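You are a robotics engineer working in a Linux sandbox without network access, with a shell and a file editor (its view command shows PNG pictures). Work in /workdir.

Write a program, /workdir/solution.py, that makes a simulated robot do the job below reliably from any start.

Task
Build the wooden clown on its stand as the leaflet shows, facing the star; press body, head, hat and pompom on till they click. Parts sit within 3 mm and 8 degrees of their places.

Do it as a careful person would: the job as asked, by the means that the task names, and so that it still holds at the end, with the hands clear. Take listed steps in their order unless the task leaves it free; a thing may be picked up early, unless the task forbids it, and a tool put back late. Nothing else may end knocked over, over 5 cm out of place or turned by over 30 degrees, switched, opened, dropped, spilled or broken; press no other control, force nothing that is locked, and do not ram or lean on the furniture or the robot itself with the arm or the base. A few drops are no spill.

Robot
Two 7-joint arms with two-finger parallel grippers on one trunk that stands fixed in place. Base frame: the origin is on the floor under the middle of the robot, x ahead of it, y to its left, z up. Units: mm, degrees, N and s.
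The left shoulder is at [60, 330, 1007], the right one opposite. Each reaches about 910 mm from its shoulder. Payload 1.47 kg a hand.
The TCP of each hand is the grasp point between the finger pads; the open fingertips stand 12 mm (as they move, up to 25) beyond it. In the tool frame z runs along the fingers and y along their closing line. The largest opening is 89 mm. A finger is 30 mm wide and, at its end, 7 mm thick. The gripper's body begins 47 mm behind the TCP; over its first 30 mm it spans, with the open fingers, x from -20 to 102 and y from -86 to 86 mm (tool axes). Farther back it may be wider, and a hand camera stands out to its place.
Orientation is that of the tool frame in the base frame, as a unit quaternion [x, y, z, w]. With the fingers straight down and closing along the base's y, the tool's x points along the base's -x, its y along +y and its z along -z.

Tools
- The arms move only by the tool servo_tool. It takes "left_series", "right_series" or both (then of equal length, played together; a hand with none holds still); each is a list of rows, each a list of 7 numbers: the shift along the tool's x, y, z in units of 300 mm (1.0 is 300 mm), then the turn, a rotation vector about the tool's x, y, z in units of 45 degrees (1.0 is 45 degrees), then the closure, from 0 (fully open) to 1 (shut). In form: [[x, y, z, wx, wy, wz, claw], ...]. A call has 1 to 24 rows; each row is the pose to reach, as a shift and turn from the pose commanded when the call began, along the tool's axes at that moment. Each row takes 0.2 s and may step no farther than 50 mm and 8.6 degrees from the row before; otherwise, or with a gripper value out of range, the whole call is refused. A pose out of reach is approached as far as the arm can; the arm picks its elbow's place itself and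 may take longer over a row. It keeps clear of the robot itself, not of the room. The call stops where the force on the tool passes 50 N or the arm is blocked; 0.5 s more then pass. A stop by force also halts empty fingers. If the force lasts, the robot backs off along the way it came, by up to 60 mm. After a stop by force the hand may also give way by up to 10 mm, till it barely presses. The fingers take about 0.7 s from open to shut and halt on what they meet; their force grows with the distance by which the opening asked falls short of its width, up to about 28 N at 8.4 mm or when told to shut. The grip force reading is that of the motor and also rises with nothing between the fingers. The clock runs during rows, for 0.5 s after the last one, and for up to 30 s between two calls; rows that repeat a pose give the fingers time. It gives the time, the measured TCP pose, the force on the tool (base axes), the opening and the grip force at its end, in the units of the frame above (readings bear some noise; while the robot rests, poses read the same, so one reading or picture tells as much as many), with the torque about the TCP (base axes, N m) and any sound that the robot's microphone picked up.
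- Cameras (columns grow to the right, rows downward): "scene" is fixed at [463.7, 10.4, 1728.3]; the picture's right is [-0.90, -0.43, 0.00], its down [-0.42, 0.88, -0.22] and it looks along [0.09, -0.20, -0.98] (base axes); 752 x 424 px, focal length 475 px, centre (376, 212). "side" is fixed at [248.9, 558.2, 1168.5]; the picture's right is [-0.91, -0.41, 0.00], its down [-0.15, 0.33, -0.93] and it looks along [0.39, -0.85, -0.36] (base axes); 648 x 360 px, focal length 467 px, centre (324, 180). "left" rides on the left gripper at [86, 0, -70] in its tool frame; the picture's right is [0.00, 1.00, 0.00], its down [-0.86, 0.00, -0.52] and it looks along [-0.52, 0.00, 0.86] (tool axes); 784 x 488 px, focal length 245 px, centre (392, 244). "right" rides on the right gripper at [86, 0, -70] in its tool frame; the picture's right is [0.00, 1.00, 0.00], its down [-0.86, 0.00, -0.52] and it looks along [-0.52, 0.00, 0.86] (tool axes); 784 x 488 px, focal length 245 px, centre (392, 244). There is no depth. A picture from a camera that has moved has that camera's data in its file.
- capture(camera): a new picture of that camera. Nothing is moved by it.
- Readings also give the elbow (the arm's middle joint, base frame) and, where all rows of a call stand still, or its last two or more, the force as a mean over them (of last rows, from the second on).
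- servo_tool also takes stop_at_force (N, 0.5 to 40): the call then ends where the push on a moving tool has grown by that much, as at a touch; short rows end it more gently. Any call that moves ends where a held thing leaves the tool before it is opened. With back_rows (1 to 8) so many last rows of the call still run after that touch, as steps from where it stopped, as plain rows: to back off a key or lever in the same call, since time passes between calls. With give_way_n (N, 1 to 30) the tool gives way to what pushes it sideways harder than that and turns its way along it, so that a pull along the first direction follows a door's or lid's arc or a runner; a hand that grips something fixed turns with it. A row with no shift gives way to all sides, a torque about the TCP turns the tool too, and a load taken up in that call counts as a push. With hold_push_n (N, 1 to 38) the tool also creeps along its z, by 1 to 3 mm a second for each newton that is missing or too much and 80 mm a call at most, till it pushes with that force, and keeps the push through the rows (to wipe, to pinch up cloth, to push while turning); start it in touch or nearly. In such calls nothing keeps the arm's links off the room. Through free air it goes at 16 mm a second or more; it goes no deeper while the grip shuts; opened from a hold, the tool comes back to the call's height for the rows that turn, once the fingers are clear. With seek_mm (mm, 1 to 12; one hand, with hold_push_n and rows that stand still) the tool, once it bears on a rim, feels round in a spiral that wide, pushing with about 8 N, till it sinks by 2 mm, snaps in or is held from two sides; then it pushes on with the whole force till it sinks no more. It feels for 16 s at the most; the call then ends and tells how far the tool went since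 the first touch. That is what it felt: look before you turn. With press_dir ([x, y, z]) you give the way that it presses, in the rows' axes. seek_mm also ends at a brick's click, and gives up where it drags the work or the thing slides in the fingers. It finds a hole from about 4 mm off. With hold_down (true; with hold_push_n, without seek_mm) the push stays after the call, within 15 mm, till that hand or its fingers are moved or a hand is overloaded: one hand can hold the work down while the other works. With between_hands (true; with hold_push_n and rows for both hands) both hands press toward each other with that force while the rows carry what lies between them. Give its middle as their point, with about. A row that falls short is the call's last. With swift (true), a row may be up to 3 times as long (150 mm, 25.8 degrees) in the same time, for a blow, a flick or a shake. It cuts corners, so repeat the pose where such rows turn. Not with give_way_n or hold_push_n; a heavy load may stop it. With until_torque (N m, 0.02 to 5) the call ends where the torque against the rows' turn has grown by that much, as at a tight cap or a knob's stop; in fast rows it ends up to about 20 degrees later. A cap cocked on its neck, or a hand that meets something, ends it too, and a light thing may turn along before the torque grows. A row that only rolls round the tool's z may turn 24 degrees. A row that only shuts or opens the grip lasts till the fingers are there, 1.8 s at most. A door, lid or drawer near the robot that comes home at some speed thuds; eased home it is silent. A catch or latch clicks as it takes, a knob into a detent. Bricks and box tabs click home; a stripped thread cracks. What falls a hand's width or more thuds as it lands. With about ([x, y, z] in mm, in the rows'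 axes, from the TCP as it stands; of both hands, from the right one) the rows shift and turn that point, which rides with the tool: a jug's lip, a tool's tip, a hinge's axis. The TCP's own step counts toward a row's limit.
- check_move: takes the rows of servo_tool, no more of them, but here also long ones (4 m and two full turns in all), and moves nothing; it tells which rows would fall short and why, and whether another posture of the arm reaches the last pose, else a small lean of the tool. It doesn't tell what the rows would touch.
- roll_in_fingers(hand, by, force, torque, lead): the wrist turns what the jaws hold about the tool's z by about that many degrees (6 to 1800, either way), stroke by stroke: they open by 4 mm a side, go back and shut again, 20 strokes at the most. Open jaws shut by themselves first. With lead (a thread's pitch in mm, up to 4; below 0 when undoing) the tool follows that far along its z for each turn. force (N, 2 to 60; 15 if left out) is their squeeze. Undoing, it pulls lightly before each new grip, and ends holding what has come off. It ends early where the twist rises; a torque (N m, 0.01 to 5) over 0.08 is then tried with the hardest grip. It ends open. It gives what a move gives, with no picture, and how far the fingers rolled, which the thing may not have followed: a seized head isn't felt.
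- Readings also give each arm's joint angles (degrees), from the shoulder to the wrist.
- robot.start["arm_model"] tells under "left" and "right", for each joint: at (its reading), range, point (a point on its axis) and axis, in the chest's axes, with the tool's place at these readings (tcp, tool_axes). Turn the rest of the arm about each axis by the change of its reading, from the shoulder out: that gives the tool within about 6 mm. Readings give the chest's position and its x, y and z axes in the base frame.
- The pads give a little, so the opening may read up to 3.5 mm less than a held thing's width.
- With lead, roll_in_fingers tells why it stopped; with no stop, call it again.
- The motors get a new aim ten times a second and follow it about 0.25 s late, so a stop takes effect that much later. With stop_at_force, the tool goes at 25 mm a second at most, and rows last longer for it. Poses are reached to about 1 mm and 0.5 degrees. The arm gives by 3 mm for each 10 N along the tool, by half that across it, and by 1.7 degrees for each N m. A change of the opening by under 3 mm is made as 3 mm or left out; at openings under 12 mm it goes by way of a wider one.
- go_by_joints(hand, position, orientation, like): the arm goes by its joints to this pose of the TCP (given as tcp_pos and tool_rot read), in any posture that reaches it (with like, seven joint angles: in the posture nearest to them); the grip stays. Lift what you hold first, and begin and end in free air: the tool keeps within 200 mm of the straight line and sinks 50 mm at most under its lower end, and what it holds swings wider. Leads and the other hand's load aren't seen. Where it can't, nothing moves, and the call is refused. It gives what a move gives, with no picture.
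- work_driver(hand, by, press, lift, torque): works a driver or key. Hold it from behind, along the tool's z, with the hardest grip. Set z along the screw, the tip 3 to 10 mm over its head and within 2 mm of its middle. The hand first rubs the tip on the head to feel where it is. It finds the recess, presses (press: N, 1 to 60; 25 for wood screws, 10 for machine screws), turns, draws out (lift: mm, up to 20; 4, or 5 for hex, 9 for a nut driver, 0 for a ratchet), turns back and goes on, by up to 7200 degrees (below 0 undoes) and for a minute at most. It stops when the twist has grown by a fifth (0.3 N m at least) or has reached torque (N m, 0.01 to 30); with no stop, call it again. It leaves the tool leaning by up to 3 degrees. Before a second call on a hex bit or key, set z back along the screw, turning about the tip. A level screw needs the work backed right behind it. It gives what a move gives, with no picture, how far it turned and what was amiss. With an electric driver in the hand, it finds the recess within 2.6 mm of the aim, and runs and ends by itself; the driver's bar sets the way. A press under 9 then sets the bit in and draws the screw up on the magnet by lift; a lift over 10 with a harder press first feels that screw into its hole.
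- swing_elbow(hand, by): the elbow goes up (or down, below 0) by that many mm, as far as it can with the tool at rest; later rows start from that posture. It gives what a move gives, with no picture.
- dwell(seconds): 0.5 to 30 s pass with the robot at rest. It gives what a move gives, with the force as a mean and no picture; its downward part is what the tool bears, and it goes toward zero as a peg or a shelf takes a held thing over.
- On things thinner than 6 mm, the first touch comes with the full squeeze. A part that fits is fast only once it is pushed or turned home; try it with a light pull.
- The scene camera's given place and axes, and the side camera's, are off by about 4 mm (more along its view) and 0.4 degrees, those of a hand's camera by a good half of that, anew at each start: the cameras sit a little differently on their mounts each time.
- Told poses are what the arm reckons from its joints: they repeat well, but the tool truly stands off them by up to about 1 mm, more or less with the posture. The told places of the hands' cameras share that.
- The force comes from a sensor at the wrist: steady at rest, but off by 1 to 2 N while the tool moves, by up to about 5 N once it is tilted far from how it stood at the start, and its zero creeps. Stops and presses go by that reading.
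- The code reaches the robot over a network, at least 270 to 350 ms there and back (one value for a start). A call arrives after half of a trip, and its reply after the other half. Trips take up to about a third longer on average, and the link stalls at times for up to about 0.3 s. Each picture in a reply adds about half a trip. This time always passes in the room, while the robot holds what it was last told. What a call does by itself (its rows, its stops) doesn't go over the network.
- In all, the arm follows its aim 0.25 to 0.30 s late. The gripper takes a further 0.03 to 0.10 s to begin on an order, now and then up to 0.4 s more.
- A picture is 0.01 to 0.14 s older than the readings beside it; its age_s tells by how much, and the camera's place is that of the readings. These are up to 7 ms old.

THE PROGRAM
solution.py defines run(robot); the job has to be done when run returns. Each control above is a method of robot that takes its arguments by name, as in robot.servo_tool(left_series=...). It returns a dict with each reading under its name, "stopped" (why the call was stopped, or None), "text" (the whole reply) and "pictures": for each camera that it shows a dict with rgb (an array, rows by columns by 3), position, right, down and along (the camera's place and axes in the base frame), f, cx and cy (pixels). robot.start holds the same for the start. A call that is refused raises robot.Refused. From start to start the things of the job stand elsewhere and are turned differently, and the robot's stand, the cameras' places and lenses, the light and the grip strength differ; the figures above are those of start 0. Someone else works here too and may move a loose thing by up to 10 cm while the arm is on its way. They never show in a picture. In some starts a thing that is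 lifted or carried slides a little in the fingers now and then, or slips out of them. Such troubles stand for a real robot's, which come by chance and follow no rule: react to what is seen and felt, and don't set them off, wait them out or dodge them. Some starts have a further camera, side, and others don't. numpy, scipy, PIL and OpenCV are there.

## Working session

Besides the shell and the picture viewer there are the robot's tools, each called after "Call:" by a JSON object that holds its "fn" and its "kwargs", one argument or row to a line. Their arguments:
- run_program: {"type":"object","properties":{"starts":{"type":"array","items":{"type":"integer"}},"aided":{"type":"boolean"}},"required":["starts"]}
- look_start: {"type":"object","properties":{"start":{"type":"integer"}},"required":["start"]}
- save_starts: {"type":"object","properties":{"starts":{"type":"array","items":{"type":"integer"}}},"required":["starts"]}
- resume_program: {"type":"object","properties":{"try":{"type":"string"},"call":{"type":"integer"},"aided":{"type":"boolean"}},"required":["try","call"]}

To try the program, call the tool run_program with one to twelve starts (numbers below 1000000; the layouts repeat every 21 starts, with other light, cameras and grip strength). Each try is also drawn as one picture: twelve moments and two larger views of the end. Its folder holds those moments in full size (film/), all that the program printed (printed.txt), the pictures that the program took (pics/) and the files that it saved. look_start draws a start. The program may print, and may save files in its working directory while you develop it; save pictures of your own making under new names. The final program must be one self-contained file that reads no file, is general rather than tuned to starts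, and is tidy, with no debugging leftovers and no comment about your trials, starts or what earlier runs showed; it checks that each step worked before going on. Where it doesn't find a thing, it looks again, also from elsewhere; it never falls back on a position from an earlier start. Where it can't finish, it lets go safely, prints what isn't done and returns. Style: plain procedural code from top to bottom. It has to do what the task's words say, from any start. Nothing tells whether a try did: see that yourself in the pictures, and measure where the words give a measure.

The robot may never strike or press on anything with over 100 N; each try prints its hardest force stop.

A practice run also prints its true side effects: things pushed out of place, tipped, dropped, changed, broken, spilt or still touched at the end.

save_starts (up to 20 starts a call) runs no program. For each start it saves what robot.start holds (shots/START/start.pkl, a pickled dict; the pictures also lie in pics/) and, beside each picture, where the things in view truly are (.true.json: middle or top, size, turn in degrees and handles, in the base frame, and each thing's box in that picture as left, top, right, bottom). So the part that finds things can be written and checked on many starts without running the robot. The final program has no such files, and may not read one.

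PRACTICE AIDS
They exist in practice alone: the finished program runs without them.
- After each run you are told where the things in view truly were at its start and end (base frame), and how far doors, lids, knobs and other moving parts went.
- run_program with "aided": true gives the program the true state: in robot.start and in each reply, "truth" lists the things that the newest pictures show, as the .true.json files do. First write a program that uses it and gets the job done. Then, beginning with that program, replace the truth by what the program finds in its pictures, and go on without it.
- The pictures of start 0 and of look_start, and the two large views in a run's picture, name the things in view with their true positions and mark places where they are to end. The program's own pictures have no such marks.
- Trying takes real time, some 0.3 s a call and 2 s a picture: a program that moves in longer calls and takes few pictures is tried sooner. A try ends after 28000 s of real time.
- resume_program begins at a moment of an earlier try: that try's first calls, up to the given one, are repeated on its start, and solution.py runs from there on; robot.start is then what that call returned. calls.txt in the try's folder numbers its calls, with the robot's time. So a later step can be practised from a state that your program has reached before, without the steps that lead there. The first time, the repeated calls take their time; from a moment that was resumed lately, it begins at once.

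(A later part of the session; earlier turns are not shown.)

```bash
cd /workdir && cat src/d_arms.py
```

```text
# ---------------------------------------------------------------- arms

JOINT_LOW = np.array([-165, -105, -165, 30, -165, -75, -168.0])
JOINT_HIGH = np.array([165, 108, 165, 170, 165, 140, 168.0])
LINK_RADII = np.array([65, 65, 68, 62, 62, 58, 52, 46, 42, 48, 56, 54, 56, 48, 46.0])
RAISES = ((40, 0, 0), (90, 0, 0), (0, 0, 60), (40, 50, 0), (150, 30, 0), (90, 90, 0), (30, 0, 130))   # up, in, back
EMPTY = 1.5            # fingers that shut further than this hold nothing


class Setback(Exception):
    """A step did not work as planned and has to be planned anew."""


class NoWay(Setback):
    """An arm was not moved, as no free way was found for it."""


def take_readings(reply):
    for hand in HANDS:
        ARMS[hand].update(
            pose=frame(reply[hand + '_tcp_pos'], Rotation.from_quat(reply[hand + '_tool_rot']).as_matrix()),
            joints=np.array(reply[hand + '_joint angles']), opening=reply[hand + '_width'],
            force=np.array(reply[hand + '_force']))
    LINK['time'] = reply['time']  # DEV
    heard = reply.get('text', '').partition('heard:')[2].partition('\n')[0]
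    if heard: log('HEARD', heard)  # DEV
    LINK['clicks'] = LINK.get('clicks', 0) + ('snap' in heard or 'click' in heard)
    return reply


def load_arms(start):
    chest = np.array(start['chest position'])
    for hand in HANDS:
        model = start['arm_model'][hand]
        axes = unit(np.array(model['axis'], float))
        tool = Rotation.from_matrix(np.array(model['tool_axes']).T).as_matrix()
        ARMS[hand] = dict(zero=np.array(model['at']), axes=axes, pivots=np.array(model['point']) + chest,
                          skews=np.array([np.cross(np.eye(3), axis) for axis in axes]),
                          tool=frame(np.array(model['tcp']) + chest, tool),
                          claw=0.0, mount=np.eye(4), load=None, trail=[], barred=[])
    take_readings(start)


def forward(hand, joints):
    """Tool poses for rows of joint angles, with a point on each joint's axis and that axis."""
    arm = ARMS[hand]
    angles = np.radians(np.atleast_2d(joints) - arm['zero'])[..., None, None]
    rotation, shift = np.tile(np.eye(3), (len(angles), 1, 1)), 0
    pivots, axes = [], []
    for i, skew in enumerate(arm['skews']):
        pivots.append(rotation @ arm['pivots'][i] + shift)
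        axes.append(rotation @ arm['axes'][i])
        rotation = rotation @ (np.eye(3) + np.sin(angles[:, i]) * skew + (1 - np.cos(angles[:, i])) * (skew @ skew))
        shift = pivots[-1] - rotation @ arm['pivots'][i]
    return frame(shift, rotation) @ arm['tool'], np.stack(pivots, 1), np.stack(axes, 1)


def inverse(hand, poses, seed=None, rounds=30):
    """Joint angles for tool poses, and which are reached.  The elbow is kept upright and off the wall."""
    poses = poses.reshape(-1, 4, 4)
    joints = np.tile([0.0, 30, 0, 80, 0, 45, 0], (len(poses), 1))
    if seed is None:
        side = 1 if hand == 'right' else -1
        joints[:, 0] = side * heading(poses[:, :3, 3] - 200 * poses[:, :3, 2] - ARMS[hand]['pivots'][0])
        rest = np.swapaxes(forward(hand, joints)[0][:, :3, :3], 1, 2) @ poses[:, :3, :3]
        roll = np.arctan2(rest[:, 1, 0] - rest[:, 0, 1], rest[:, 0, 0] + rest[:, 1, 1])
        joints[:, 6] = np.clip(side * np.degrees(roll), -165, 165)
    else:
        joints[:] = seed
    for step in range(rounds):
        now, pivots, axes = forward(hand, joints)
        error = np.c_[(poses[:, :3, 3] - now[:, :3, 3]) / 250,
                      np.radians(to_vector(poses[:, :3, :3] @ np.swapaxes(now[:, :3, :3], 1, 2)))]
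        columns = np.concatenate([np.cross(axes, now[:, None, :3, 3] - pivots) / 250, axes], 2)
        jacobian = np.swapaxes(columns, 1, 2)
        early = step < rounds - 6
        pull = -np.radians(joints) * [0, 0, 0.3, 0, 0.09, 0, 0] * (early and seed is None)
        if early and hand == 'right':
            forearm = pivots[:, 3] + 40 * axes[:, 4] - 72 * axes[:, 3]
            inward = np.cross(axes[:, :3], forearm[:, None] - pivots[:, :3])[..., 1]
            pull[:, :3] += inward * np.maximum(0, ROOM['wall'] + 135 - forearm[:, 1:2]) / 50000
        damped = jacobian @ columns + np.eye(6) * (0.01 if early else 1e-4)
        change = columns @ np.linalg.solve(damped, error[..., None] - jacobian @ pull[..., None])
        change = np.degrees(change[..., 0] + pull)
        change *= np.minimum(1, 20 / (np.abs(change).max(1, keepdims=True) + 1e-9))
        joints = np.clip(joints + change, JOINT_LOW, JOINT_HIGH)
    now = forward(hand, joints)[0]
    return joints, (length(poses[:, :3, 3] - now[:, :3, 3]) < 1) & (np.abs(poses - now)[:, :3, :3].max((1, 2)) < 0.006)


def strain(joints):
    """Grows from nothing as postures near a joint's limit or a straight arm."""
    slack = np.minimum(joints - JOINT_LOW, JOINT_HIGH - joints)
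    return (np.maximum(0, 1 - slack / 20) ** 2).sum(-1)


def link_balls(hand, joints):
    """Tool poses, and the centres of balls (with LINK_RADII) that cover the arm."""
    poses, pivots, axes = forward(hand, joints)
    side = 1 if hand == 'left' else -1
    shoulder, elbow, wrist = pivots[:, 1], pivots[:, 3], pivots[:, 4]
    upper, fore, elbow_out, wrist_out = (side * axes[:, i] * sign for i, sign in ((2, -1), (4, -1), (3, 1), (5, 1)))
    flange, knuckle = (poses[:, :3, 3] - back * poses[:, :3, 2] for back in (150, 250))
    return poses, np.stack([
        shoulder + 130 * upper, shoulder + 215 * upper, elbow - 20 * elbow_out, elbow + 72 * elbow_out,
        wrist - 310 * fore + 55 * elbow_out, wrist - 245 * fore + 20 * elbow_out, wrist - 180 * fore,
        wrist - 120 * fore + 55 * wrist_out, wrist - 60 * fore + 80 * wrist_out, wrist + 70 * wrist_out,
        wrist - 15 * wrist_out, (wrist + knuckle) / 2, knuckle, (knuckle + flange) / 2, flange], 1)


def edge_gap(points, lean=0.0):
    """How far points are from the side wall and from the foot of the leaflets, or from their leaning face."""
    ahead = np.interp(points[..., 1], *ROOM['leaflet']) - points[..., 0]
    return np.minimum(points[..., 1] - ROOM['wall'], 0.96 * ahead + lean * (points[..., 2] - ROOM['top']))


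def room_gap(points):
    """How far points are from the table top, the side wall and the leaflets."""
    return np.minimum(points[..., 2] - ROOM['top'], edge_gap(points, 0.28))


def trunk_gap(points):
    """How far points are from the robot's trunk, which lies between, behind and below the shoulders."""
    mirrored = np.stack([points[..., 0], np.abs(points[..., 1]), points[..., 2]], -1)
    return length(np.maximum(mirrored - ARMS['left']['pivots'][1], 0)) - 75


def hand_points(opening):
    opening = round(opening)
    if ('skin', opening) not in MODELS:
        pieces = hand_pieces(opening)
        MODELS['skin', opening] = np.concatenate([surface(pieces[:6], 4)[0], surface(pieces[6:], 9)[0]]
                                                 + [piece['corners'] for piece in pieces])
    return MODELS['skin', opening]


def hand_gap(poses, opening, points, most=60.0, webbed=False):
    """How far a hand at each of these poses stays from some points, up to most.

    A webbed hand also fills the space through which its fingers shut.
    """
    gaps, pieces = np.full(len(poses), float(most)), hand_pieces(opening)
    pieces = pieces[:10:2] + pieces[10:]
    if webbed:
        pieces.append(block((DARK,), (-15, 15, 0, 1 + opening / 2, -47), (-15, 15, 0, 1 + opening / 2, fingertip(18))))
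    if not len(poses):
        return gaps
    spots = poses[:, :3, 3]
    points = points[((points > spots.min(0) - 180 - most) & (points < spots.max(0) + 180 + most)).all(1)]
    for start in range(0, len(poses) if len(points) else 0, 64):
        back = invert(poses[start:start + 64]).astype(np.float32)
        x, y, z = np.swapaxes(back[:, :3, :3] @ points.T.astype(np.float32) + back[:, :3, 3:], 0, 1)
        y = np.abs(y)
        near = (z < 26 + most) & (z > -160 - most) & (y < opening / 2 + 48 + most) & (np.abs(x - 30) < 88 + most)
        near &= (z < -45 + most) | ((np.abs(x) < 19 + most) & (y < opening / 2 + 42 + most))
        owner = start + np.nonzero(near)[0]
        np.minimum.at(gaps, owner, distance_to(pieces, np.c_[x[near], y[near], z[near]]))
    return gaps


def points_of(things, spacing=None):
    points = np.concatenate([apply(thing['pose'], MODELS[thing['kind']]['points']) for thing in things]
                            + [np.zeros((0, 3))])
    return points if spacing is None else points[thin_out(points, spacing)]


def known_things(*but):
    return [thing for thing in THINGS if not thing.get('lost') and all(thing is not other for other in but)]


def standing_things():
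    return [thing for thing in known_things() if all(thing is not ARMS[hand]['load'] for hand in HANDS)]


def arm_gaps(hand, joints, obstacles, other_joints=None):
    """How far an arm's links, short of the hand, stay from the room, the trunk, some points and the other arm."""
    poses, balls = link_balls(hand, joints)
    gaps = np.minimum((room_gap(balls) - LINK_RADII).min(1), (trunk_gap(balls) - LINK_RADII)[:, 2:].min(1))
    high = obstacles[obstacles[:, 2] > balls[..., 2].min() - 120]
    if len(high):
        nearest = KDTree(high[thin_out(high, 12)]).query(balls[:, 6:], distance_upper_bound=130)[0]
        gaps = np.minimum(gaps, (nearest - LINK_RADII[6:]).min(1))
    if other_joints is not None:
        other_poses, others = link_balls(OTHER[hand], other_joints)
        apart = length(balls[:, :, None] - others[:, None]) - LINK_RADII[:, None] - LINK_RADII
        gaps = np.minimum(gaps, apart.min((1, 2)))
        for tools, links in ((poses, others), (other_poses, balls)):
            for back, radius in ((0, 35), (70, 60)):
                apart = length(backed(tools, back)[:, None, :3, 3] - links) - LINK_RADII - radius
                gaps = np.minimum(gaps, apart[:, :-2].min(1))
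    return gaps


def free_gaps(hand, joints, obstacles, other_joints=None):
    """How far an arm, its hand and its load stay from everything, the other arm included."""
    arm, other = ARMS[hand], ARMS[OTHER[hand]]
    other_joints = other['joints'] if other_joints is None else other_joints
    other_pose, other_balls = link_balls(OTHER[hand], other_joints)
    beside = [obstacles, apply(other_pose[0], hand_points(other['opening']))]
    if other['load'] is not None:
        beside.append(apply(other_pose[0] @ other['grip'], MODELS[other['load']['kind']]['points'][::4]))
    beside = np.concatenate(beside)
    poses = forward(hand, joints)[0]
    corners = np.concatenate([piece['corners'] for piece in hand_pieces(arm['opening'])])
    gaps = np.minimum(arm_gaps(hand, joints, beside, other_joints), hand_gap(poses, arm['opening'], beside, 40, True))
    if arm['load'] is not None:
        model = MODELS[arm['load']['kind']]
        corners = np.concatenate([corners, apply(arm['grip'], model['hull'][thin_out(model['hull'], 8)])])
        for i, local in enumerate(apply(invert(poses @ arm['grip']), beside)):
            near = local[length(local - model['middle']) < model['radius'] + 30]
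            gaps[i] = distance_to(model['core'], near).min(initial=gaps[i])
    corners = apply(poses, corners)
    gaps = np.minimum(gaps, (length(corners[:, :, None] - other_balls[0]) - LINK_RADII).min((1, 2)))
    return np.minimum(gaps, room_gap(corners).min(1))


def all_obstacles():
    return np.concatenate([points_of(standing_things(), 6), ROOM['clutter']])


def leg_is_free(hand, start, end, obstacles):
    """Whether the straight way between two postures keeps clear, with the hand ahead and a load over the table."""
    arm = ARMS[hand]
    way = np.linspace(start, end, int(np.abs(end - start).max() / 3) + 3)
    ahead = forward(hand, way)[0][:, 0, 3]
    if ahead.min() < min(320 if arm['load'] is None else ROOM['front'] + 30, ahead[0], ahead[-1]) - 15:
        return False
    if any(np.abs(way - barred).max(1).min() < min(8, np.abs(start - barred).max()) for barred in arm['barred'][-4:]):
        return False
    ends = free_gaps(hand, way[[0, -1]], obstacles)
    needed = np.min([np.minimum(20, ends[i] - 2 + 0.4 * np.abs(way - way[i]).max(1)) for i in (0, -1)], 0)
    coarse = np.arange(len(way)) % 4 == 2
    return all((free_gaps(hand, way[some], obstacles) >= needed[some]).all() for some in (coarse, ~coarse) if some.any())


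def way_out(hand, joints):
    """The end of a short, straight way that takes a hand from a tight spot to where it may safely swing about."""
    obstacles, steps = all_obstacles(), np.arange(8, 73, 8)
    gap = free_gaps(hand, joints[None], obstacles)[0]
    if gap > 17:
        return joints
    pose = forward(hand, joints)[0][0]
    back, inward = -pose[:3, 2], unit((ARMS[hand]['pivots'][0] - pose[:3, 3]) * [1, 1, 0])
    ways = unit(np.r_[[back, UP, back + UP, inward, inward + UP], back + RNG.normal(0, 0.5, (7, 3))])
    postures, reached = inverse(hand, shifted(pose, ways[:, None] * steps[:, None]), joints, 9)
    gaps = np.where(reached, free_gaps(hand, postures, obstacles), -np.inf).reshape(len(ways), -1)
    worth = np.minimum(gaps, 22) - steps / 16 - np.arange(len(ways))[:, None] / 6
    worth[np.minimum.accumulate(gaps, 1) < min(gap - 1, 8)] = -np.inf
    return postures[worth.argmax()] if worth.max() > gap else joints


def get_clear(hand):
    arm = ARMS[hand]
    posture = way_out(hand, arm['joints'])
    if posture is not arm['joints']:
        glide(hand, forward(hand, posture)[0], 12)


def waypoints(hand, ends, obstacles, count):
    """Free postures for a way between two ends: raised from them, passed lately, and at random towards parking."""
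    arm = ARMS[hand]
    poses = forward(hand, ends)[0]
    back = unit(arm['pivots'][0] - poses[:, :3, 3]) * [1, 1, 0]
    raised = [shifted(backed(poses, retreat), rise * UP + draw * back) for rise, draw, retreat in RAISES]
    raised, reached = inverse(hand, np.array(raised), np.tile(ends, (len(RAISES), 1)), 14)
    enough = np.tile(np.minimum(20, free_gaps(hand, ends, obstacles)), len(RAISES))
    raised = raised[reached & (free_gaps(hand, raised, obstacles) >= enough)]
    strays = ends[0] + RNG.random((count, 1)) * (ends[1] - ends[0])
    strays += RNG.random((count, 1)) * (arm['parked'] - strays) * [1, 1, 1, 1, 0.5, 0.5, 0]
    strays += RNG.normal(0, 1, (count, 7)) * [10, 10, 8, 10, 20, 20, 20]
    others = np.clip([*arm['trail'][-8:], arm['parked'], *strays], JOINT_LOW + 3, JOINT_HIGH - 3)
    others = others[(forward(hand, others)[0][:, 0, 3] > 330) & (free_gaps(hand, others, obstacles) > 25)]
    return np.concatenate([raised, others])


def route(hand, goal, patience):
    """Postures that lead the arm freely to a goal: the shortest way by waypoints, whose legs are checked as needed."""
    ends, obstacles = np.array([ARMS[hand]['joints'], goal]), all_obstacles()
    if leg_is_free(hand, *ends, obstacles):
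        return [goal]
    nodes = np.concatenate([ends, waypoints(hand, ends, obstacles, min(patience, 200))])
    costs = length((nodes[:, None] - nodes) * [1, 1, 0.7, 1, 0.4, 0.5, 0.3])
    costs += costs ** 2 / 150 + 15
    if ARMS[hand]['load'] is not None:       # a load is best carried low, and not over the table's far side
        spots = forward(hand, nodes)[0][:, :3, 3]
        risks = np.maximum(0, spots[:, 2] - ROOM['top'] - 100) / 10 + np.maximum(0, spots[:, 0] - 690) / 3
        costs += risks + risks[:, None]
    costs[0, 1] = costs[1, 0] = np.inf
    proven = np.zeros(costs.shape, bool)
    for _ in range(patience):
        onward = dijkstra(costs, indices=1, return_predecessors=True)[1]
        if onward[0] < 0:
            break
        way = [0]
        while way[-1] != 1:
            way.append(onward[way[-1]])
        for a, b in sorted(zip(way, way[1:]), key=lambda leg: min(leg)):
            proven[a, b] = proven[b, a] = proven[a, b] or leg_is_free(hand, nodes[a], nodes[b], obstacles)
            if not proven[a, b]:
                costs[[a, b]] += 6 * ~proven[[a, b]]
                costs[a, b] = np.inf
                costs = np.maximum(costs, costs.T)
                break
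        else:
            log('route', hand, 'by', way, 'of', len(nodes), 'tries', _)  # DEV
            return list(nodes[way[1:]])
    raise NoWay('no free way for the %s arm' % hand)


def hop_size(hand, start, end, most):
    """The share of a leg that go_by_joints can take at once, with the tool near its straight line."""
    hops = np.ceil(np.abs(end - start).max() / most + 1e-6)
    while hops < 10:
        spots = forward(hand, np.linspace(start, start + (end - start) / hops, 12))[0][:, :3, 3]
        if (length(spots - np.linspace(spots[0], spots[-1], 12)).max() < 110
                and spots[:, 2].min() > spots[[0, -1], 2].min() - 25):
            break
        hops += 1
    return 1 / hops


def travel(hand, goal, patience=400):
    """Takes an arm to a posture through free air: by its joints, but straight out of and into tight spots."""
    arm, most, end = ARMS[hand], 100.0, goal
    if np.abs(arm['joints'] - end).max() < 5:
        return glide(hand, forward(hand, end)[0], 12)
    get_clear(hand)
    goal = way_out(hand, end)
    way = route(hand, goal, patience)
    arm['trail'] += [arm['joints'], *way[:-1]]
    for _ in range(60):
        share = hop_size(hand, arm['joints'], way[0], most)
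        hop = share * (way[0] - arm['joints'])
        posture = arm['joints'] + hop
        pose = forward(hand, posture)[0][0]
        try:
            reply = take_readings(LINK['robot'].go_by_joints(
                hand=hand, position=pose[:3, 3].tolist(), like=posture.tolist(),
                orientation=Rotation.from_matrix(pose[:3, :3]).as_quat().tolist()))
            most = min(100.0, 1.3 * most)
        except LINK['robot'].Refused as refusal:
            log('refused', hand, arm['joints'], posture, 'other', ARMS[OTHER[hand]]['joints'], refusal)  # DEV
            if np.abs(hop).max() > 15:
                most = 0.6 * np.abs(hop).max()
                continue
            reply = glide(hand, [pose], stop_at_force=10)
        log('hop', hand, pose[:3, 3], 'q', posture.round(), 'dq', (arm['joints'] - posture).round(), reply['stopped'])  # DEV
        carry_loads(reply)
        if reply['stopped'] or length(arm['pose'][:3, 3] - pose[:3, 3]) > 15:
            log('STOPPED', remarks(reply), arm['pose'][:3, 3], pose[:3, 3])  # DEV
            arm['barred'].append(posture)
            raise Setback('the %s arm was stopped on its way' % hand)
        if np.abs(arm['joints'] - posture).max() > 40:
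            way = route(hand, goal, patience)
        elif share == 1:
            way = way[1:]
            if not way and goal is not end:
                return glide(hand, forward(hand, end)[0], 12)
            if not way:
                return carry_loads(take_readings(LINK['robot'].dwell(seconds=0.5)))
    raise Setback('the %s arm does not arrive' % hand)


def carry_loads(reply):
    """Moves what the hands hold along with them, and notices when it is gone."""
    if 'left the tool' in (reply['stopped'] or ''):
        take_readings(LINK['robot'].dwell(seconds=2))
    for hand in HANDS:
        arm = ARMS[hand]
        part = arm['load']
        if part is not None:
            part['pose'] = arm['pose'] @ arm['grip']
            if arm['opening'] < EMPTY:
                arm['load'] = None
                part.update(lost='seat' not in part, fallen=True, looked=False)
                raise Setback('the %s slipped out of the %s hand' % (part['kind'], hand))


def glide(hand, goals, stride=25.0, rest=0, **options):
    """Moves the tool along straight lines through some poses, by at most stride mm a row."""
    arm = ARMS[hand]
    here, way = arm['pose'], []
    for goal in goals:
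        shift, swing = goal[:3, 3] - here[:3, 3], to_vector(goal[:3, :3] @ here[:3, :3].T)
        count = int(max(1, np.ceil(length(shift) / stride), np.ceil(length(swing) / 5)))
        shares = np.arange(1, count + 1)[:, None] / count
        way += list(frame(here[:3, 3] + shares * shift, from_vector(shares * swing) @ here[:3, :3]))
        here = goal
    way += [here] * rest
    here = arm['pose']
    while way:
        steps = invert(here) @ np.array(way[:24])
        rows = np.c_[steps[:, :3, 3] / 300, to_vector(steps[:, :3, :3]) / 45, np.full(len(steps), arm['claw'])]
        reply = take_readings(LINK['robot'].servo_tool(**{hand + '_series': rows.tolist()}, **options))
        here, way = way[:24][-1], way[24:]
        log('glide', hand, arm['pose'][:3, 3], 'err', arm['pose'][:3, 3] - here[:3, 3], 'F', arm['force'], 'w', arm['opening'], (reply['stopped'] or '')[:90])  # DEV
        carry_loads(reply)
        if reply['stopped']:
            break
    return reply


def set_opening(hand, opening):
    """Moves the fingers and waits for them; an opening of nothing grips with full force."""
    ARMS[hand]['claw'] = float(np.clip(1 - opening / FULL_OPENING, 0, 1))
    return glide(hand, [ARMS[hand]['pose']], rest=2)


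def snapshot(hand):
    """A picture from a hand's camera, with the places of both hands in it."""
    arm = ARMS[hand]
    shot = LINK['robot'].capture(camera=hand)
    picture = picture_from(shot['pictures'][hand])
    arm['pose'] = picture['told'] @ invert(CAMERA_MOUNT)
    carry_loads(shot)
    picture.update(hand=hand, pose=picture['told'] @ arm['mount'],
                   hands=[(hand_pieces(ARMS[h]['opening'])[:10 if h == hand else None], ARMS[h]['pose']) for h in HANDS])
    if 'table' in arm:
        develop(picture, arm['table'])
    keep(picture, shot)  # DEV
    return picture


def picture_from(shot):
    axes = Rotation.from_matrix(np.array([shot['right'], shot['down'], shot['along']]).T).as_matrix()
    pose = frame(shot['position'], axes)
    return dict(raw=shot['rgb'], told=pose, pose=pose, f=shot['f'], centre=np.array([shot['cx'], shot['cy']], float),
                hand=None, hands=[])
```

```bash
cd /workdir && cat src/c_vision2.py src/e_survey.py
```

```text
# ---------------------------------------------------------------- finding things

SEARCH_ORDER = ('rack', 'stand', 'balloon', 'body', 'head', 'ruff', 'hair', 'hat', 'shoe', 'shoe', 'arm', 'arm',
                'bead', 'bead', 'frill', 'frill', 'pompom')
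SURE = dict(rack=1.3, stand=1.1, balloon=1.4, body=1.35, head=1.3, ruff=1.35, hair=1.45, hat=1.1, shoe=1.45, arm=1.35,
            bead=1.1, frill=1.15, pompom=1.35)       # scores from which a find is beyond doubt
LYING = ('body', 'head', 'arm')
SLABS = ('stand', 'rack')
MAIN_COLOURS = dict(rack=[WOOD], stand=[DARK], balloon=[GREEN], body=[BLUE], head=[WHITE], ruff=[WHITE], hair=[RED],
                    hat=[BLUE, YELLOW, WOOD], shoe=[RED], arm=[YELLOW], bead=[BLUE, YELLOW, WOOD], frill=[WHITE], pompom=[WHITE, DARK])


def likeness(pictures, kind, poses):
    """How well a part at each of these poses agrees with the colours in and round its image."""
    model = MODELS[kind]
    points = apply(poses, model['probes']).astype(np.float32)
    normals = (model['normals'] @ np.swapaxes(poses[:, :3, :3], 1, 2)).astype(np.float32)
    main = MODELS['colours'][:, MAIN_COLOURS[kind]].sum(1)
    inner, inner_count, outer, outer_count = 0, 0.05, 0, 0.05
    for picture in pictures:
        facing = (unit(picture['pose'][:3, 3] - points) * normals).sum(-1)
        index, seen = index_at(picture, points)
        weight = seen * np.maximum(facing, 0) * model['weights']
        agreement = MODELS['colours'][index, model['colours']]
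        if len(MAIN_COLOURS[kind]) > 1:
            agreement = 0.4 * agreement + 0.6 * main[index]
        inner = inner + (weight * (agreement - 0.7 * MODELS['colours'][index, TABLE])).sum(1)
        inner_count = inner_count + weight.sum(1)
        index, seen = index_at(picture, points + (3 + 4 * (kind in SLABS)) * normals)
        weight = seen * (np.abs(facing) < 0.3) * model['weights']
        outer = outer + (weight * (main[index] - 0.5 * MODELS['colours'][index, TABLE])).sum(1)
        outer_count = outer_count + weight.sum(1)
    middles = apply(poses, model['middle'][None])[:, 0]
    on_table = (middles[:, 0] > ROOM['front'] - 10) & (edge_gap(middles) > 3)
    return np.where(on_table, inner / inner_count - 0.5 * outer / outer_count, -1)


def ground(points):
    """The height at which things rest below some points: on the table, the stand's plate or the rack."""
    height = np.full(points.shape[:-1], ROOM['top'])
    for thing in known_things():
        if thing['kind'] in SLABS:
            size = MODELS[thing['kind']]['pieces'][0]['corners'].max(0)
            local = (points - thing['pose'][:3, 3]) @ thing['pose'][:3, :2]
            height[(np.abs(local) < size[:2] - 1.5).all(-1)] = ROOM['top'] + size[2]
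    return height


def set_on_table(kind, rotations, middles, lifts=0.0, anywhere=False):
    """Poses with these rotations, the part's middle over these spots and its lowest point on the table or ground."""
    model = MODELS[kind]
    poses = frame(middles - rotations @ model['middle'], rotations)
    hull = apply(poses, model['hull'])
    poses[..., 2, 3] += lifts + ((ground(hull) if anywhere else ROOM['top']) - hull[..., 2]).max(-1)
    return poses


def view_past(picture, things, anywhere):
    """A picture without some known things; in a search anywhere, the bare plate and rack count as table."""
    bodies, index = list(picture['hands']), picture['index']
    for thing in things:
        pieces = MODELS[thing['kind']]['pieces']
        if anywhere and thing['kind'] in SLABS:
            bare = MODELS['colours'][index, pieces[0]['colours'][0]] > 0.4
            bare &= ~uncovered(picture, [(pieces[:1], thing['pose'])])
            index, pieces = np.where(bare, colour_index(np.full(3, 128)), index), pieces[1:]
        bodies.append((pieces, thing['pose']))
    return dict(picture, index=index, clear=uncovered(picture, bodies))


def likely_spots(pictures, kind, height, near, reach, anywhere):
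    """Places over the table where the pictures agree on a part's main colours."""
    spots = np.mgrid[ROOM['front']:880:4, ROOM['wall']:280:4, height:height + 1].reshape(3, -1).T
    spots = spots[(length(spots[:, :2] - near[:2]) < reach) & (edge_gap(spots) > 6)]
    spots[:, 2] += (ground(spots) - ROOM['top']) * anywhere
    votes, views = np.zeros(len(spots)), 0.7
    for picture in pictures:
        index, seen = index_at(picture, spots)
        votes, views = votes + seen * MODELS['colours'][index][:, MAIN_COLOURS[kind]].sum(1), views + seen
    votes, found = votes / views, []
    while len(votes) and votes.max() > 0.2 and len(found) < 40:
        around = length(spots - spots[votes.argmax()])
        close = around < MODELS[kind]['radius']
        found.append(np.average(spots[close], 0, votes[close] ** 3))
        votes[(length(spots - found[-1]) < 0.8 * MODELS[kind]['radius']) | (around < 6)] = 0
    return found


def scatter(kind, spot, rests, count):
    """Rotations and middles of a part resting anyhow near a spot."""
    return (turn('Z', RNG.uniform(0, 360, count)) @ rests[RNG.integers(len(rests), size=count)],
            spot + RNG.normal(0, 0.15 * MODELS[kind]['radius'], (count, 3)))


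def anneal(pictures, kind, spot, rests, anywhere):
    """The pose near a spot that best agrees with the pictures: one of rest, unless the part may be leaning."""
    model, leaning = MODELS[kind], anywhere or kind in ('arm', 'balloon')
    count = 150 if len(rests) > 1 else 80
    rotations, middles = scatter(kind, spot, rests, count)
    lifts = np.full(count, 2.0 * (kind == 'balloon'))
    for scale in np.geomspace(1, 0.1, 12 if len(rests) > 1 else 8):
        poses = set_on_table(kind, rotations, middles, lifts, anywhere)
        scores = likeness(pictures, kind, poses)
        best = np.argsort(-scores)[np.arange(count) % max(2, int(count * 0.2 * scale))]
        fresh = np.arange(count) >= 2
        free = (RNG.random(count) < 0.4) * fresh * leaning
        swings = RNG.normal(0, 20 * scale, (count, 3)) * np.c_[free, free, fresh]
        swings[:, 2] += 180 * fresh * (RNG.random(count) < 0.1)
        rotations = from_vector(swings * [1, 1, 0]) @ turn('Z', swings[:, 2]) @ rotations[best]
        middles = middles[best] + RNG.normal(0, (2 + 0.12 * model['radius']) * scale, (count, 3)) * fresh[:, None]
        lifts = np.maximum(0, lifts[best] + RNG.normal(0, 4 * scale, count) * free)
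    return poses[scores.argmax()], scores.max()


def clearance(thing):
    """How high a thing's lowest point is over the ground."""
    hull = apply(thing['pose'], MODELS[thing['kind']]['hull'])
    return (hull[:, 2] - (ROOM['top'] if thing['kind'] in SLABS else ground(hull))).min()


def leeway_at_rest(thing):
    """A thing that stands flat on the ground is kept so; any other may lie anyhow."""
    standing = abs(thing['pose'][2, 2]) > 0.9999 and abs(clearance(thing)) < 1.5
    return (np.eye(3), (5, 5, 0.2), (0.05, 0.05, 15)) if standing else (np.eye(3), (5, 5, 2), (10, 10, 15))


def spin_to_marks(pictures, thing, around):
    """Turns a head or an arm about its axis if its marks agree far better with the pictures then; tells if so.

    The thing gets 'marked', how clearly the marks were seen where they belong.
    """
    model, (colour, axis) = MODELS[thing['kind']], SPINS[thing['kind']]
    angles = (np.arange(0, 360, 6.0) + 180) % 360 - 180
    poses = thing['pose'] @ axis @ frame(rotation=turn('Z', angles)) @ invert(axis)
    points, facings = apply(poses, model['marks']), model['facings'] @ np.swapaxes(poses[:, :3, :3], 1, 2)
    plain = [piece for piece in model['pieces'] if colour not in piece['colours']]
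    votes = np.zeros(len(angles))
    for picture in pictures:
        eye = picture['pose'][:3, 3]
        index, seen = index_at(picture, points)
        weights = seen * np.maximum(0, (unit(eye - points) * facings).sum(-1))
        shown = np.nonzero(weights)
        if len(shown[0]):
            bodies = bodies_in(picture, around) + [(plain, thing['pose'])]
            depth, met = first_hits(eye, unit(points[shown] - eye), bodies)
            alike = np.array([piece is not None and colour in piece['colours'] for piece in met])
            weights[shown] *= (depth > length(points[shown] - eye) - 1.5) & ~alike
            closeness = min(1, 160 / length(centre_of(thing) - eye))
            votes += 5 * closeness * (weights * (MODELS['colours'][index, colour] - 0.35)).mean(1)
    best = (votes - np.abs(angles) / 1000).argmax()
    best = best * (votes[best] > votes[0] + 0.25)
    if best: log('  spin', thing['kind'], 'by %.0f votes %.2f against %.2f' % (angles[best], votes[best], votes[0]))  # DEV
    DEV['votes'] = votes  # DEV
    thing.update(pose=poses[best], marked=votes[best])
    return best > 0


def turn_to_tufts(pictures, thing, around, margin):
    """Turns the pompom about its middle if its tufts, bald cap and hole agree better with the pictures; tells if so."""
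    axis, count = thing['pose'][:3, 2], 700
    middle = thing['pose'][:3, 3] + 7.5 * axis
    heights = np.linspace(-1, 1, count)
    ways = np.r_[[axis], turn('ZY', 137.5 * np.arange(count), np.degrees(np.arccos(heights)))[:, :, 2]]
    tufted = np.interp(ways @ ways.T, (-0.85, -0.72, -0.45, -0.1), (0, -1, -1, 1))
    votes = np.zeros(len(ways))
    for picture in pictures:
        eye, points = picture['pose'][:3, 3], middle + 8.2 * ways
        scale = picture['f'] / project(picture, middle)[1]
        facing = (unit(eye - points) * ways).sum(1)
        seen = index_at(picture, points)[1] & (facing > 0.15)
        seen &= first_hits(eye, unit(points - eye), bodies_in(picture, around))[0] > length(points - eye)
        if (seen & (facing > 0.4)).sum() < 25:
            continue
        grey = np.log(picture['rgb'].mean(2) + 10)
        blurs = [cv2.GaussianBlur(grey, (0, 0), size * scale) for size in (0.5, 1.0, 2.6)]
        speckle = cv2.GaussianBlur(np.abs(grey - blurs[0]), (0, 0), 0.6 * scale)
        column, row = np.where(seen[:, None], project(picture, points)[0], 0).astype(int).T
        weights = seen * np.clip(facing - 0.35, 0, 0.4)
        speckle = np.log(speckle[row, column] + 1e-3)
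        speckle = np.clip(speckle - np.percentile(speckle[weights > 0], 75) + 0.55, -0.5, 0.5)
        closeness = min(1, scale / 2) ** 2
        votes += closeness * tufted @ (weights * speckle) / 15
        column, row = np.where(seen[:, None], project(picture, middle + 7.2 * ways)[0], 0).astype(int).T
        pitted = seen * np.minimum(facing, 0.6) * np.clip(((blurs[2] - blurs[1])[row, column] - 0.12) * 8, -1.2, 2)
        votes += closeness * pitted[(ways @ ways.T).argmin(1)]
    best = votes.argmax() * (votes.max() > votes[0] + margin)
    if best: log('  tufts by %.0f votes %.2f against %.2f' % (angle_between(axis, ways[best]), votes[best], votes[0]))  # DEV
    DEV['votes'] = votes, ways  # DEV
    thing['pose'] = frame(middle, swing_between(axis, ways[best])) @ shifted(thing['pose'], -middle)
    return best > 0


def refine(pictures, thing, around, reaches=(6, 4, 3, 2, 2), anchor=None, leeway=None):
    """Fits a single thing to the pictures and scores it."""
    fit(pictures, [thing], [leeway or leeway_at_rest(thing)], around, reaches, anchor)
    if thing['kind'] in SPINS and spin_to_marks(pictures, thing, around):
        fit(pictures, [thing], [leeway or leeway_at_rest(thing)], around, reaches, anchor)
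    thing['score'] = likeness(pictures, thing['kind'], thing['pose'][None])[0] + thing['support']
    return thing


def best_spin(pictures, thing, around, rests):
    """Tries turns about a thing's middle that mainly move its small features, and keeps the best fit."""
    kind, angles = thing['kind'], np.arange(0, 360, 8.0)
    for _ in range(2 if len(rests) > 1 else int(kind in ('stand', 'shoe'))):
        axes = thing['pose'][:3, :3]
        spins = [turn('Z', [180]) @ axes]
        if len(rests) > 1:
            spins += [axes @ turn(axis, angles) @ turn('Y', flip) for axis in 'XZ' for flip in (0, 180)]
            spins += [scatter(kind, 0, rests, 500)[0]]
        spins = np.concatenate(spins)
        spins = spins[angle_between(spins[:, :, 1], axes[:, 1]) > 15]
        poses = frame(centre_of(thing) - spins @ MODELS[kind]['middle'], spins)
        rival = refine(pictures, dict(kind=kind, pose=poses[likeness(pictures, kind, poses).argmax()]), around)
        if rival['score'] < thing['score']:
            break
        thing = rival
    return thing


def settle(pictures, thing, around):
    """Lays a find flat on the ground if it nearly lies so.  A shoe's outline tells which way up it is."""
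    kind, axes = thing['kind'], thing['pose'][:3, :3]
    if abs(axes[2, 2]) < 0.94 or kind in ('arm', 'balloon'):
        return thing
    flats = []
    for over in (0, 180)[:1 + (kind == 'shoe')]:
        turned = axes @ turn('Y', over)
        up = np.sign(turned[2, 2]) * UP
        turned = swing_between(turned[:, 2], up) @ turned
        flat = dict(kind=kind, pose=set_on_table(kind, turned, centre_of(thing), anywhere=True))
        flats.append(refine(pictures, flat, around))
    flat = max(flats, key=lambda flat: flat['support'] + 0.015 * flat['pose'][2, 2])
    log('  settle', kind, 'tilt %.0f support %.2f score %.2f ->' % (angle_between(axes[:, 2], UP), thing['support'], thing['score']), ['%.0f %.2f %.2f' % (f['pose'][2, 2], f['support'], f['score']) for f in flats])  # DEV
    return flat if flat['support'] > thing['support'] - 0.07 and flat['score'] > thing['score'] - 0.25 else thing


def look_for(pictures, kind, around, near=np.zeros(3), reach=np.inf, anywhere=False, seeds=5):
    """The best find of a part among things already known, or None.  A part that may be anywhere may lie anyhow."""
    model = MODELS[kind]
    views = [view_past(picture, around, anywhere) for picture in pictures]
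    rests = model['rests'] if anywhere or kind in LYING else np.eye(3)[None]
    main = model['probes'][np.isin(model['colours'], MAIN_COLOURS[kind])]
    height = np.percentile(apply(set_on_table(kind, rests, np.zeros(3)), main)[..., 2], 60)
    spots, finds = [], []
    for spot in likely_spots(views, kind, height, near, reach, anywhere):
        close = sorted((view for view in views if within(view, project(view, spot)[0], 15)),
                       key=lambda view: project(view, spot)[1])[:7]
        if close:
            poses = set_on_table(kind, *scatter(kind, spot, rests, 30), anywhere=anywhere)
            spots.append((likeness(close, kind, poses).max(), spot, close))
    spots.sort(key=lambda spot: -spot[0])
    candidates = [(*anneal(close, kind, spot, rests, anywhere), close) for _, spot, close in spots[:seeds]]
    candidates.sort(key=lambda candidate: -candidate[1])
    for pose, score, close in candidates[:4]:
        if score < max(0.15, candidates[0][1] - 0.3):
            break
        thing = refine(close, dict(kind=kind, pose=pose), around)
        if thing['support'] > 0.3:
            thing = best_spin(close, thing, around, rests)
            thing = settle(close, thing, around) if anywhere else thing
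        finds.append(thing)
    for thing in finds: log('  candidate', kind, centre_of(thing), 'tilt %.0f score %.2f support %.2f' % (angle_between(thing['pose'][:3, 2], UP), thing['score'], thing['support']))  # DEV
    return max(finds, key=lambda thing: thing['score'], default=None)
# ---------------------------------------------------------------- survey

SURVEY_VIEWS = {       # TCP, azimuth, tilt and roll: varied enough to calibrate the cameras
    'right': [((560, -340, 905), 0, 25, 0), ((620, -300, 905), 0, 8, -75), ((710, -330, 905), -5, 40, 0),
              ((620, -190, 905), 5, 68, 0), ((700, -120, 905), 18, 35, 0), ((580, -170, 905), 0, 8, 75)],
    'left': [((560, 190, 905), -5, 25, 0), ((620, 150, 905), -10, 8, -75), ((710, 160, 905), -10, 40, 0),
             ((610, 40, 905), -15, 68, 0), ((700, -10, 905), -25, 35, 0), ((570, 20, 905), -20, 8, 75)]}
PARKING = {'right': frame((400, -330, 1090), aim(5, 20)), 'left': frame((420, 380, 1080), aim(0, 20))}


def park(hand):
    """Takes an empty hand out of the way, after the other one if that hems it in; a load stays over the table."""
    arm, other = ARMS[hand], ARMS[OTHER[hand]]
    if arm['load'] is None and np.abs(arm['joints'] - arm['parked']).max() > 15:
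        try:
            travel(hand, arm['parked'])
        except NoWay:
            aside = inverse(OTHER[hand], frame((560, other['pivots'][0][1], 950), other['pose'][:3, :3]), other['joints'])
            travel(OTHER[hand], other['parked'] if other['load'] is None else aside[0][0])
            travel(hand, arm['parked'])


def measure_room(pictures):
    """Finds the table's front edge, the wall at its right and the foot of the leaflets."""
    xs, ys = np.arange(400, 920, 2.0), np.arange(-800, 300, 2.0)
    spots = np.stack(np.broadcast_arrays(xs[:, None], ys, ROOM['top']), -1)
    votes, views = 0, 1e-9
    for picture in pictures:
        index, seen = index_at(picture, spots)
        weight = seen / project(picture, spots)[1] ** 2
        votes, views = votes + weight * MODELS['colours'][index, TABLE], views + weight
    table = cv2.morphologyEx((votes / views > 0.5).astype(np.uint8), cv2.MORPH_OPEN, np.ones((7, 7)))
    count, labels, sizes, _ = cv2.connectedComponentsWithStats(table)
    table = labels == 1 + sizes[1:, cv2.CC_STAT_AREA].argmax() if count > 1 else table
    wide = np.flatnonzero(table.sum(0) > 50)
    if len(wide) < 120:
        return
    ends = ndimage.grey_closing(xs[::-1][table[::-1].argmax(0)][wide], 41)
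    ends = np.maximum(ndimage.grey_erosion(ends, 15), np.median(ends) - 45)
    ROOM.update(wall=ys[wide[0]] - 2, front=np.median(xs[table[:, wide].argmax(0)]) - 8, leaflet=(ys[wide], ends))


def measure_clutter(pictures):
    """Fills with points the space over the table that no picture shows to be empty or taken by a known thing."""
    cells = np.moveaxis(np.mgrid[ROOM['front'] + 15:850:4, ROOM['wall'] + 15:400:4, 4:120:4], 0, -1) + ROOM['top'] * UP
    empty, views = 0, 0
    for picture in pictures:
        known = ~uncovered(picture, bodies_in(picture, THINGS)[2:])
        plain = (MODELS['colours'][picture['index'], TABLE] > 0.5) | (cv2.dilate(np.uint8(known), np.ones((4, 4))) > 0)
        free, seen = index_at(dict(picture, index=plain), cells)
        eye = picture['pose'][:3, 3]
        behind = eye + (cells - eye) * ((eye[2] - ROOM['top']) / np.maximum(eye[2] - cells[..., 2:], 1))
        seen &= free | ((behind[..., 0] > ROOM['front'] + 12) & (room_gap(behind + 10 * UP) > 7))
        empty, views = empty + (free & seen), views + seen
    full = empty < 0.15 * views + 0.5 * (views < 6)
    full[..., 0] = ndimage.binary_opening(full[..., 0] & (views[..., 0] > 1), np.ones((2, 2)))
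    for level in range(1, full.shape[2]):
        below = full[..., level - 1]
        full[..., level] &= below | ndimage.binary_dilation(below) & (views[..., level] > 2)
    ROOM['clutter'] = cells[full & ~ndimage.binary_erosion(full, border_value=1)]


def blind_costs(eyes, target, things):
    """For each place of an eye, a cost for how much of some things near a spot, and of their marks, is hidden."""
    costs = np.zeros(len(eyes))
    near = [thing for thing in known_things() if length(centre_of(thing) - target) < 150]
    hands = [(hand_pieces(ARMS[hand]['opening']), ARMS[hand]['pose']) for hand in HANDS if ARMS[hand]['load']]
    for thing in things:
        model = MODELS[thing['kind']]
        bodies = hands + [(MODELS[other['kind']]['core'], other['pose']) for other in near if other is not thing]
        points = apply(thing['pose'], model['points'])
        for point in points[np.argsort(length(points - target))[:240:40]]:
            hidden = first_hits(point, unit(eyes - point), bodies)[0] < length(eyes - point)
            costs += hidden * (1 if thing is things[0] else 1 / len(things))
        if 'marks' in model and thing is things[0]:
            shown, bodies = 0, bodies + [(model['core'], thing['pose'])]
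            for point, facing in zip(apply(thing['pose'], model['marks'][:10]), model['facings'] @ thing['pose'][:3, :3].T):
                ways = unit(eyes - point)
                shown += np.maximum(0, ways @ facing) * (first_hits(point, ways, bodies)[0] > length(eyes - point))
            costs += 4 * np.maximum(0, 1 - shown / 2)
    return costs


def best_looks(hand, looks, target, ideal, things, apart, coming):
    """The best ten of some looks at a spot for which the arm is free, and its postures.

    A look is the azimuth and slope of the line of sight, the camera's roll, its range, and where it shows the spot.
    """
    azimuths, slopes, rolls, ranges, right, down = looks.T
    sights = unit(np.c_[right, down, np.ones(len(looks))])
    axes = aim(azimuths, slopes, rolls)
    ways, eyes = axes[:, :, 2], target - axes[:, :, 2] * ranges[:, None]
    poses = frame(eyes, axes @ swing_between(sights, UP)) @ invert(CAMERA_MOUNT)
    heights = room_gap(apply(poses, hand_points(FULL_OPENING)[::25])).min(1)
    joints, reached = inverse(hand, poses)
    costs = (angle_between(ways, ideal) / 25 + ranges / 40 + np.maximum(0, 55 - heights) / 30 + 2 * strain(joints)
             + np.abs(joints - ARMS[hand]['joints']).max(1) / 120 + blind_costs(eyes, target, things))
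    for picture in apart:
        costs += np.maximum(0, 65 - angle_between(ways, target - picture['pose'][:3, 3])) / 12
    order, obstacles, free = np.argsort(costs), all_obstacles(), []
    order = order[(reached & (heights > 18) & (poses[:, 0, 3] > 340))[order]]
    while len(order) and len(free) < 10:
        batch, order = order[:30], order[30:]
        for posture in [None, *coming]:
            batch = batch[free_gaps(hand, joints[batch], obstacles, posture) > 18] if len(batch) else batch
        free += list(batch)
    DEV['vantages'] = [(costs[i], ranges[i], slopes[i], azimuths[i]) for i in free[:3]] + DEV['vantages'] if len(looks) < 1000 else [(costs[i], ranges[i], slopes[i], azimuths[i]) for i in free]  # DEV
    return looks[free[:10]], joints[free[:10]]


def vantages(hand, target, ideal, *wishes, count=1200):
    """Free postures from which a hand's camera looks at a spot about along an ideal direction, the best first."""
    spread = RNG.choice([1, 3], count)
    ways = unit(ideal) + RNG.normal(0, 0.22, (count, 3)) * spread[:, None]
    low, high = (-360, 0, -360, 105, -0.35, -0.45), (360, 110, 360, 300, 0.35, 0.05)
    looks = np.c_[heading(ways), angle_between(ways, -UP), RNG.uniform(-180, 180, count),
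                  RNG.uniform(105, 150 + 50 * spread), RNG.uniform(low[4:], high[4:], (count, 2))]
    looks, rough = best_looks(hand, looks, target, ideal, *wishes)
    if not len(looks):
        return []
    nearby = np.resize(looks, (400, 6)) + RNG.normal((0, 0, 0, -25, 0, 0), (8, 8, 15, 30, 0.12, 0.12), (400, 6))
    return [*best_looks(hand, np.r_[looks, np.clip(nearby, low, high)], target, ideal, *wishes)[1][:3], *rough]


def watch(hand, target, ideal, things, apart, coming=()):
    """Takes a picture that shows a spot and some things well, and not as other pictures do.

    The place stays free when the other arm takes some coming postures.
    """
    postures = vantages(hand, target, ideal, things, apart, coming)
    for i, posture in enumerate(postures):
        try:
            travel(hand, posture, 40 + 5 * i)
        except NoWay:
            continue
        log('watch', hand, 'no. %d cost %.1f range %.0f slope %.0f azimuth %.0f' % (i, *DEV['vantages'][i]))  # DEV
        return snapshot(hand)
    raise NoWay('the %s hand finds no place to look from' % hand)


def sweep(jitter=0.0):
    """Pictures of the whole table from high up."""
    pictures = []
    for hand in HANDS:
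        park(OTHER[hand])
        for position, azimuth, tilt, roll in SURVEY_VIEWS[hand]:
            for rise in (0, 50, 100):
                spot = np.maximum(position + RNG.uniform(-jitter, jitter, 3), (0, ROOM['wall'] + 175, 0))
                pose = frame(spot + rise * UP, aim(azimuth, tilt, roll))
                joints, reached = inverse(hand, pose)
                if reached[0] and free_gaps(hand, joints, all_obstacles())[0] > 10:
                    travel(hand, joints[0])
                    pictures.append(snapshot(hand))
                    break
        park(hand)
    return pictures


def take_stock(pictures):
    """Looks for everything; what is not found for certain counts as lost."""
    for thorough in (False, True):
        for kind in SEARCH_ORDER:
            if sum(thing['kind'] == kind for thing in THINGS) < SEARCH_ORDER.count(kind):
                thing = look_for(pictures, kind, THINGS, seeds=12 if thorough else 4)
                if thing and thing['score'] > SURE[kind] - 0.2 * thorough:
                    THINGS.append(thing)


def survey(start):
    """Looks the table over with both hands: calibrates their cameras, measures the room and finds the things."""
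    ROOM.update(top=740.0, front=490.0, wall=-480.0, leaflet=([0], [845.0]),
                clutter=np.mgrid[490:850:25, -600:400:25, 860:861].reshape(3, -1).T)
    scene = picture_from(start['pictures']['scene'])
    develop(scene, table_colour([scene]))
    measure_room([scene])
    for hand in HANDS:
        ARMS[hand]['parked'] = inverse(hand, PARKING[hand])[0][0]
    park(HANDS[1])
    pictures = sweep()
    study(pictures)


def study(pictures):
    for hand in HANDS:
        ARMS[hand]['table'] = table_colour([picture for picture in pictures if picture['hand'] == hand])
    for picture in pictures:
        develop(picture, ARMS[picture['hand']]['table'])
    fit(pictures, [], [], reaches=(16, 10, 6, 3, 2), calibrate=True)
    measure_room(pictures)
    take_stock(pictures)
    marks = [thing for thing in THINGS if thing['kind'] in ('stand', 'bead', 'hat', 'shoe', 'body')]
    fit(pictures, marks, [leeway_at_rest(thing) for thing in marks], [thing for thing in THINGS if all(
        thing is not mark for mark in marks)], (3, 2, 2), calibrate=True)
    measure_clutter(pictures)
    for kind in SEARCH_ORDER[1:]:
        if sum(thing['kind'] == kind for thing in THINGS) < SEARCH_ORDER.count(kind):
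            THINGS.append(dict(kind=kind, pose=None, lost=True, score=0))
    log('room', ROOM['front'], ROOM['wall'], ROOM['leaflet'][1].min(), 'clutter', len(ROOM['clutter']), 'found', len(known_things()), ' '.join('%s %.2f' % (t['kind'], t['score']) for t in THINGS))  # DEV
```

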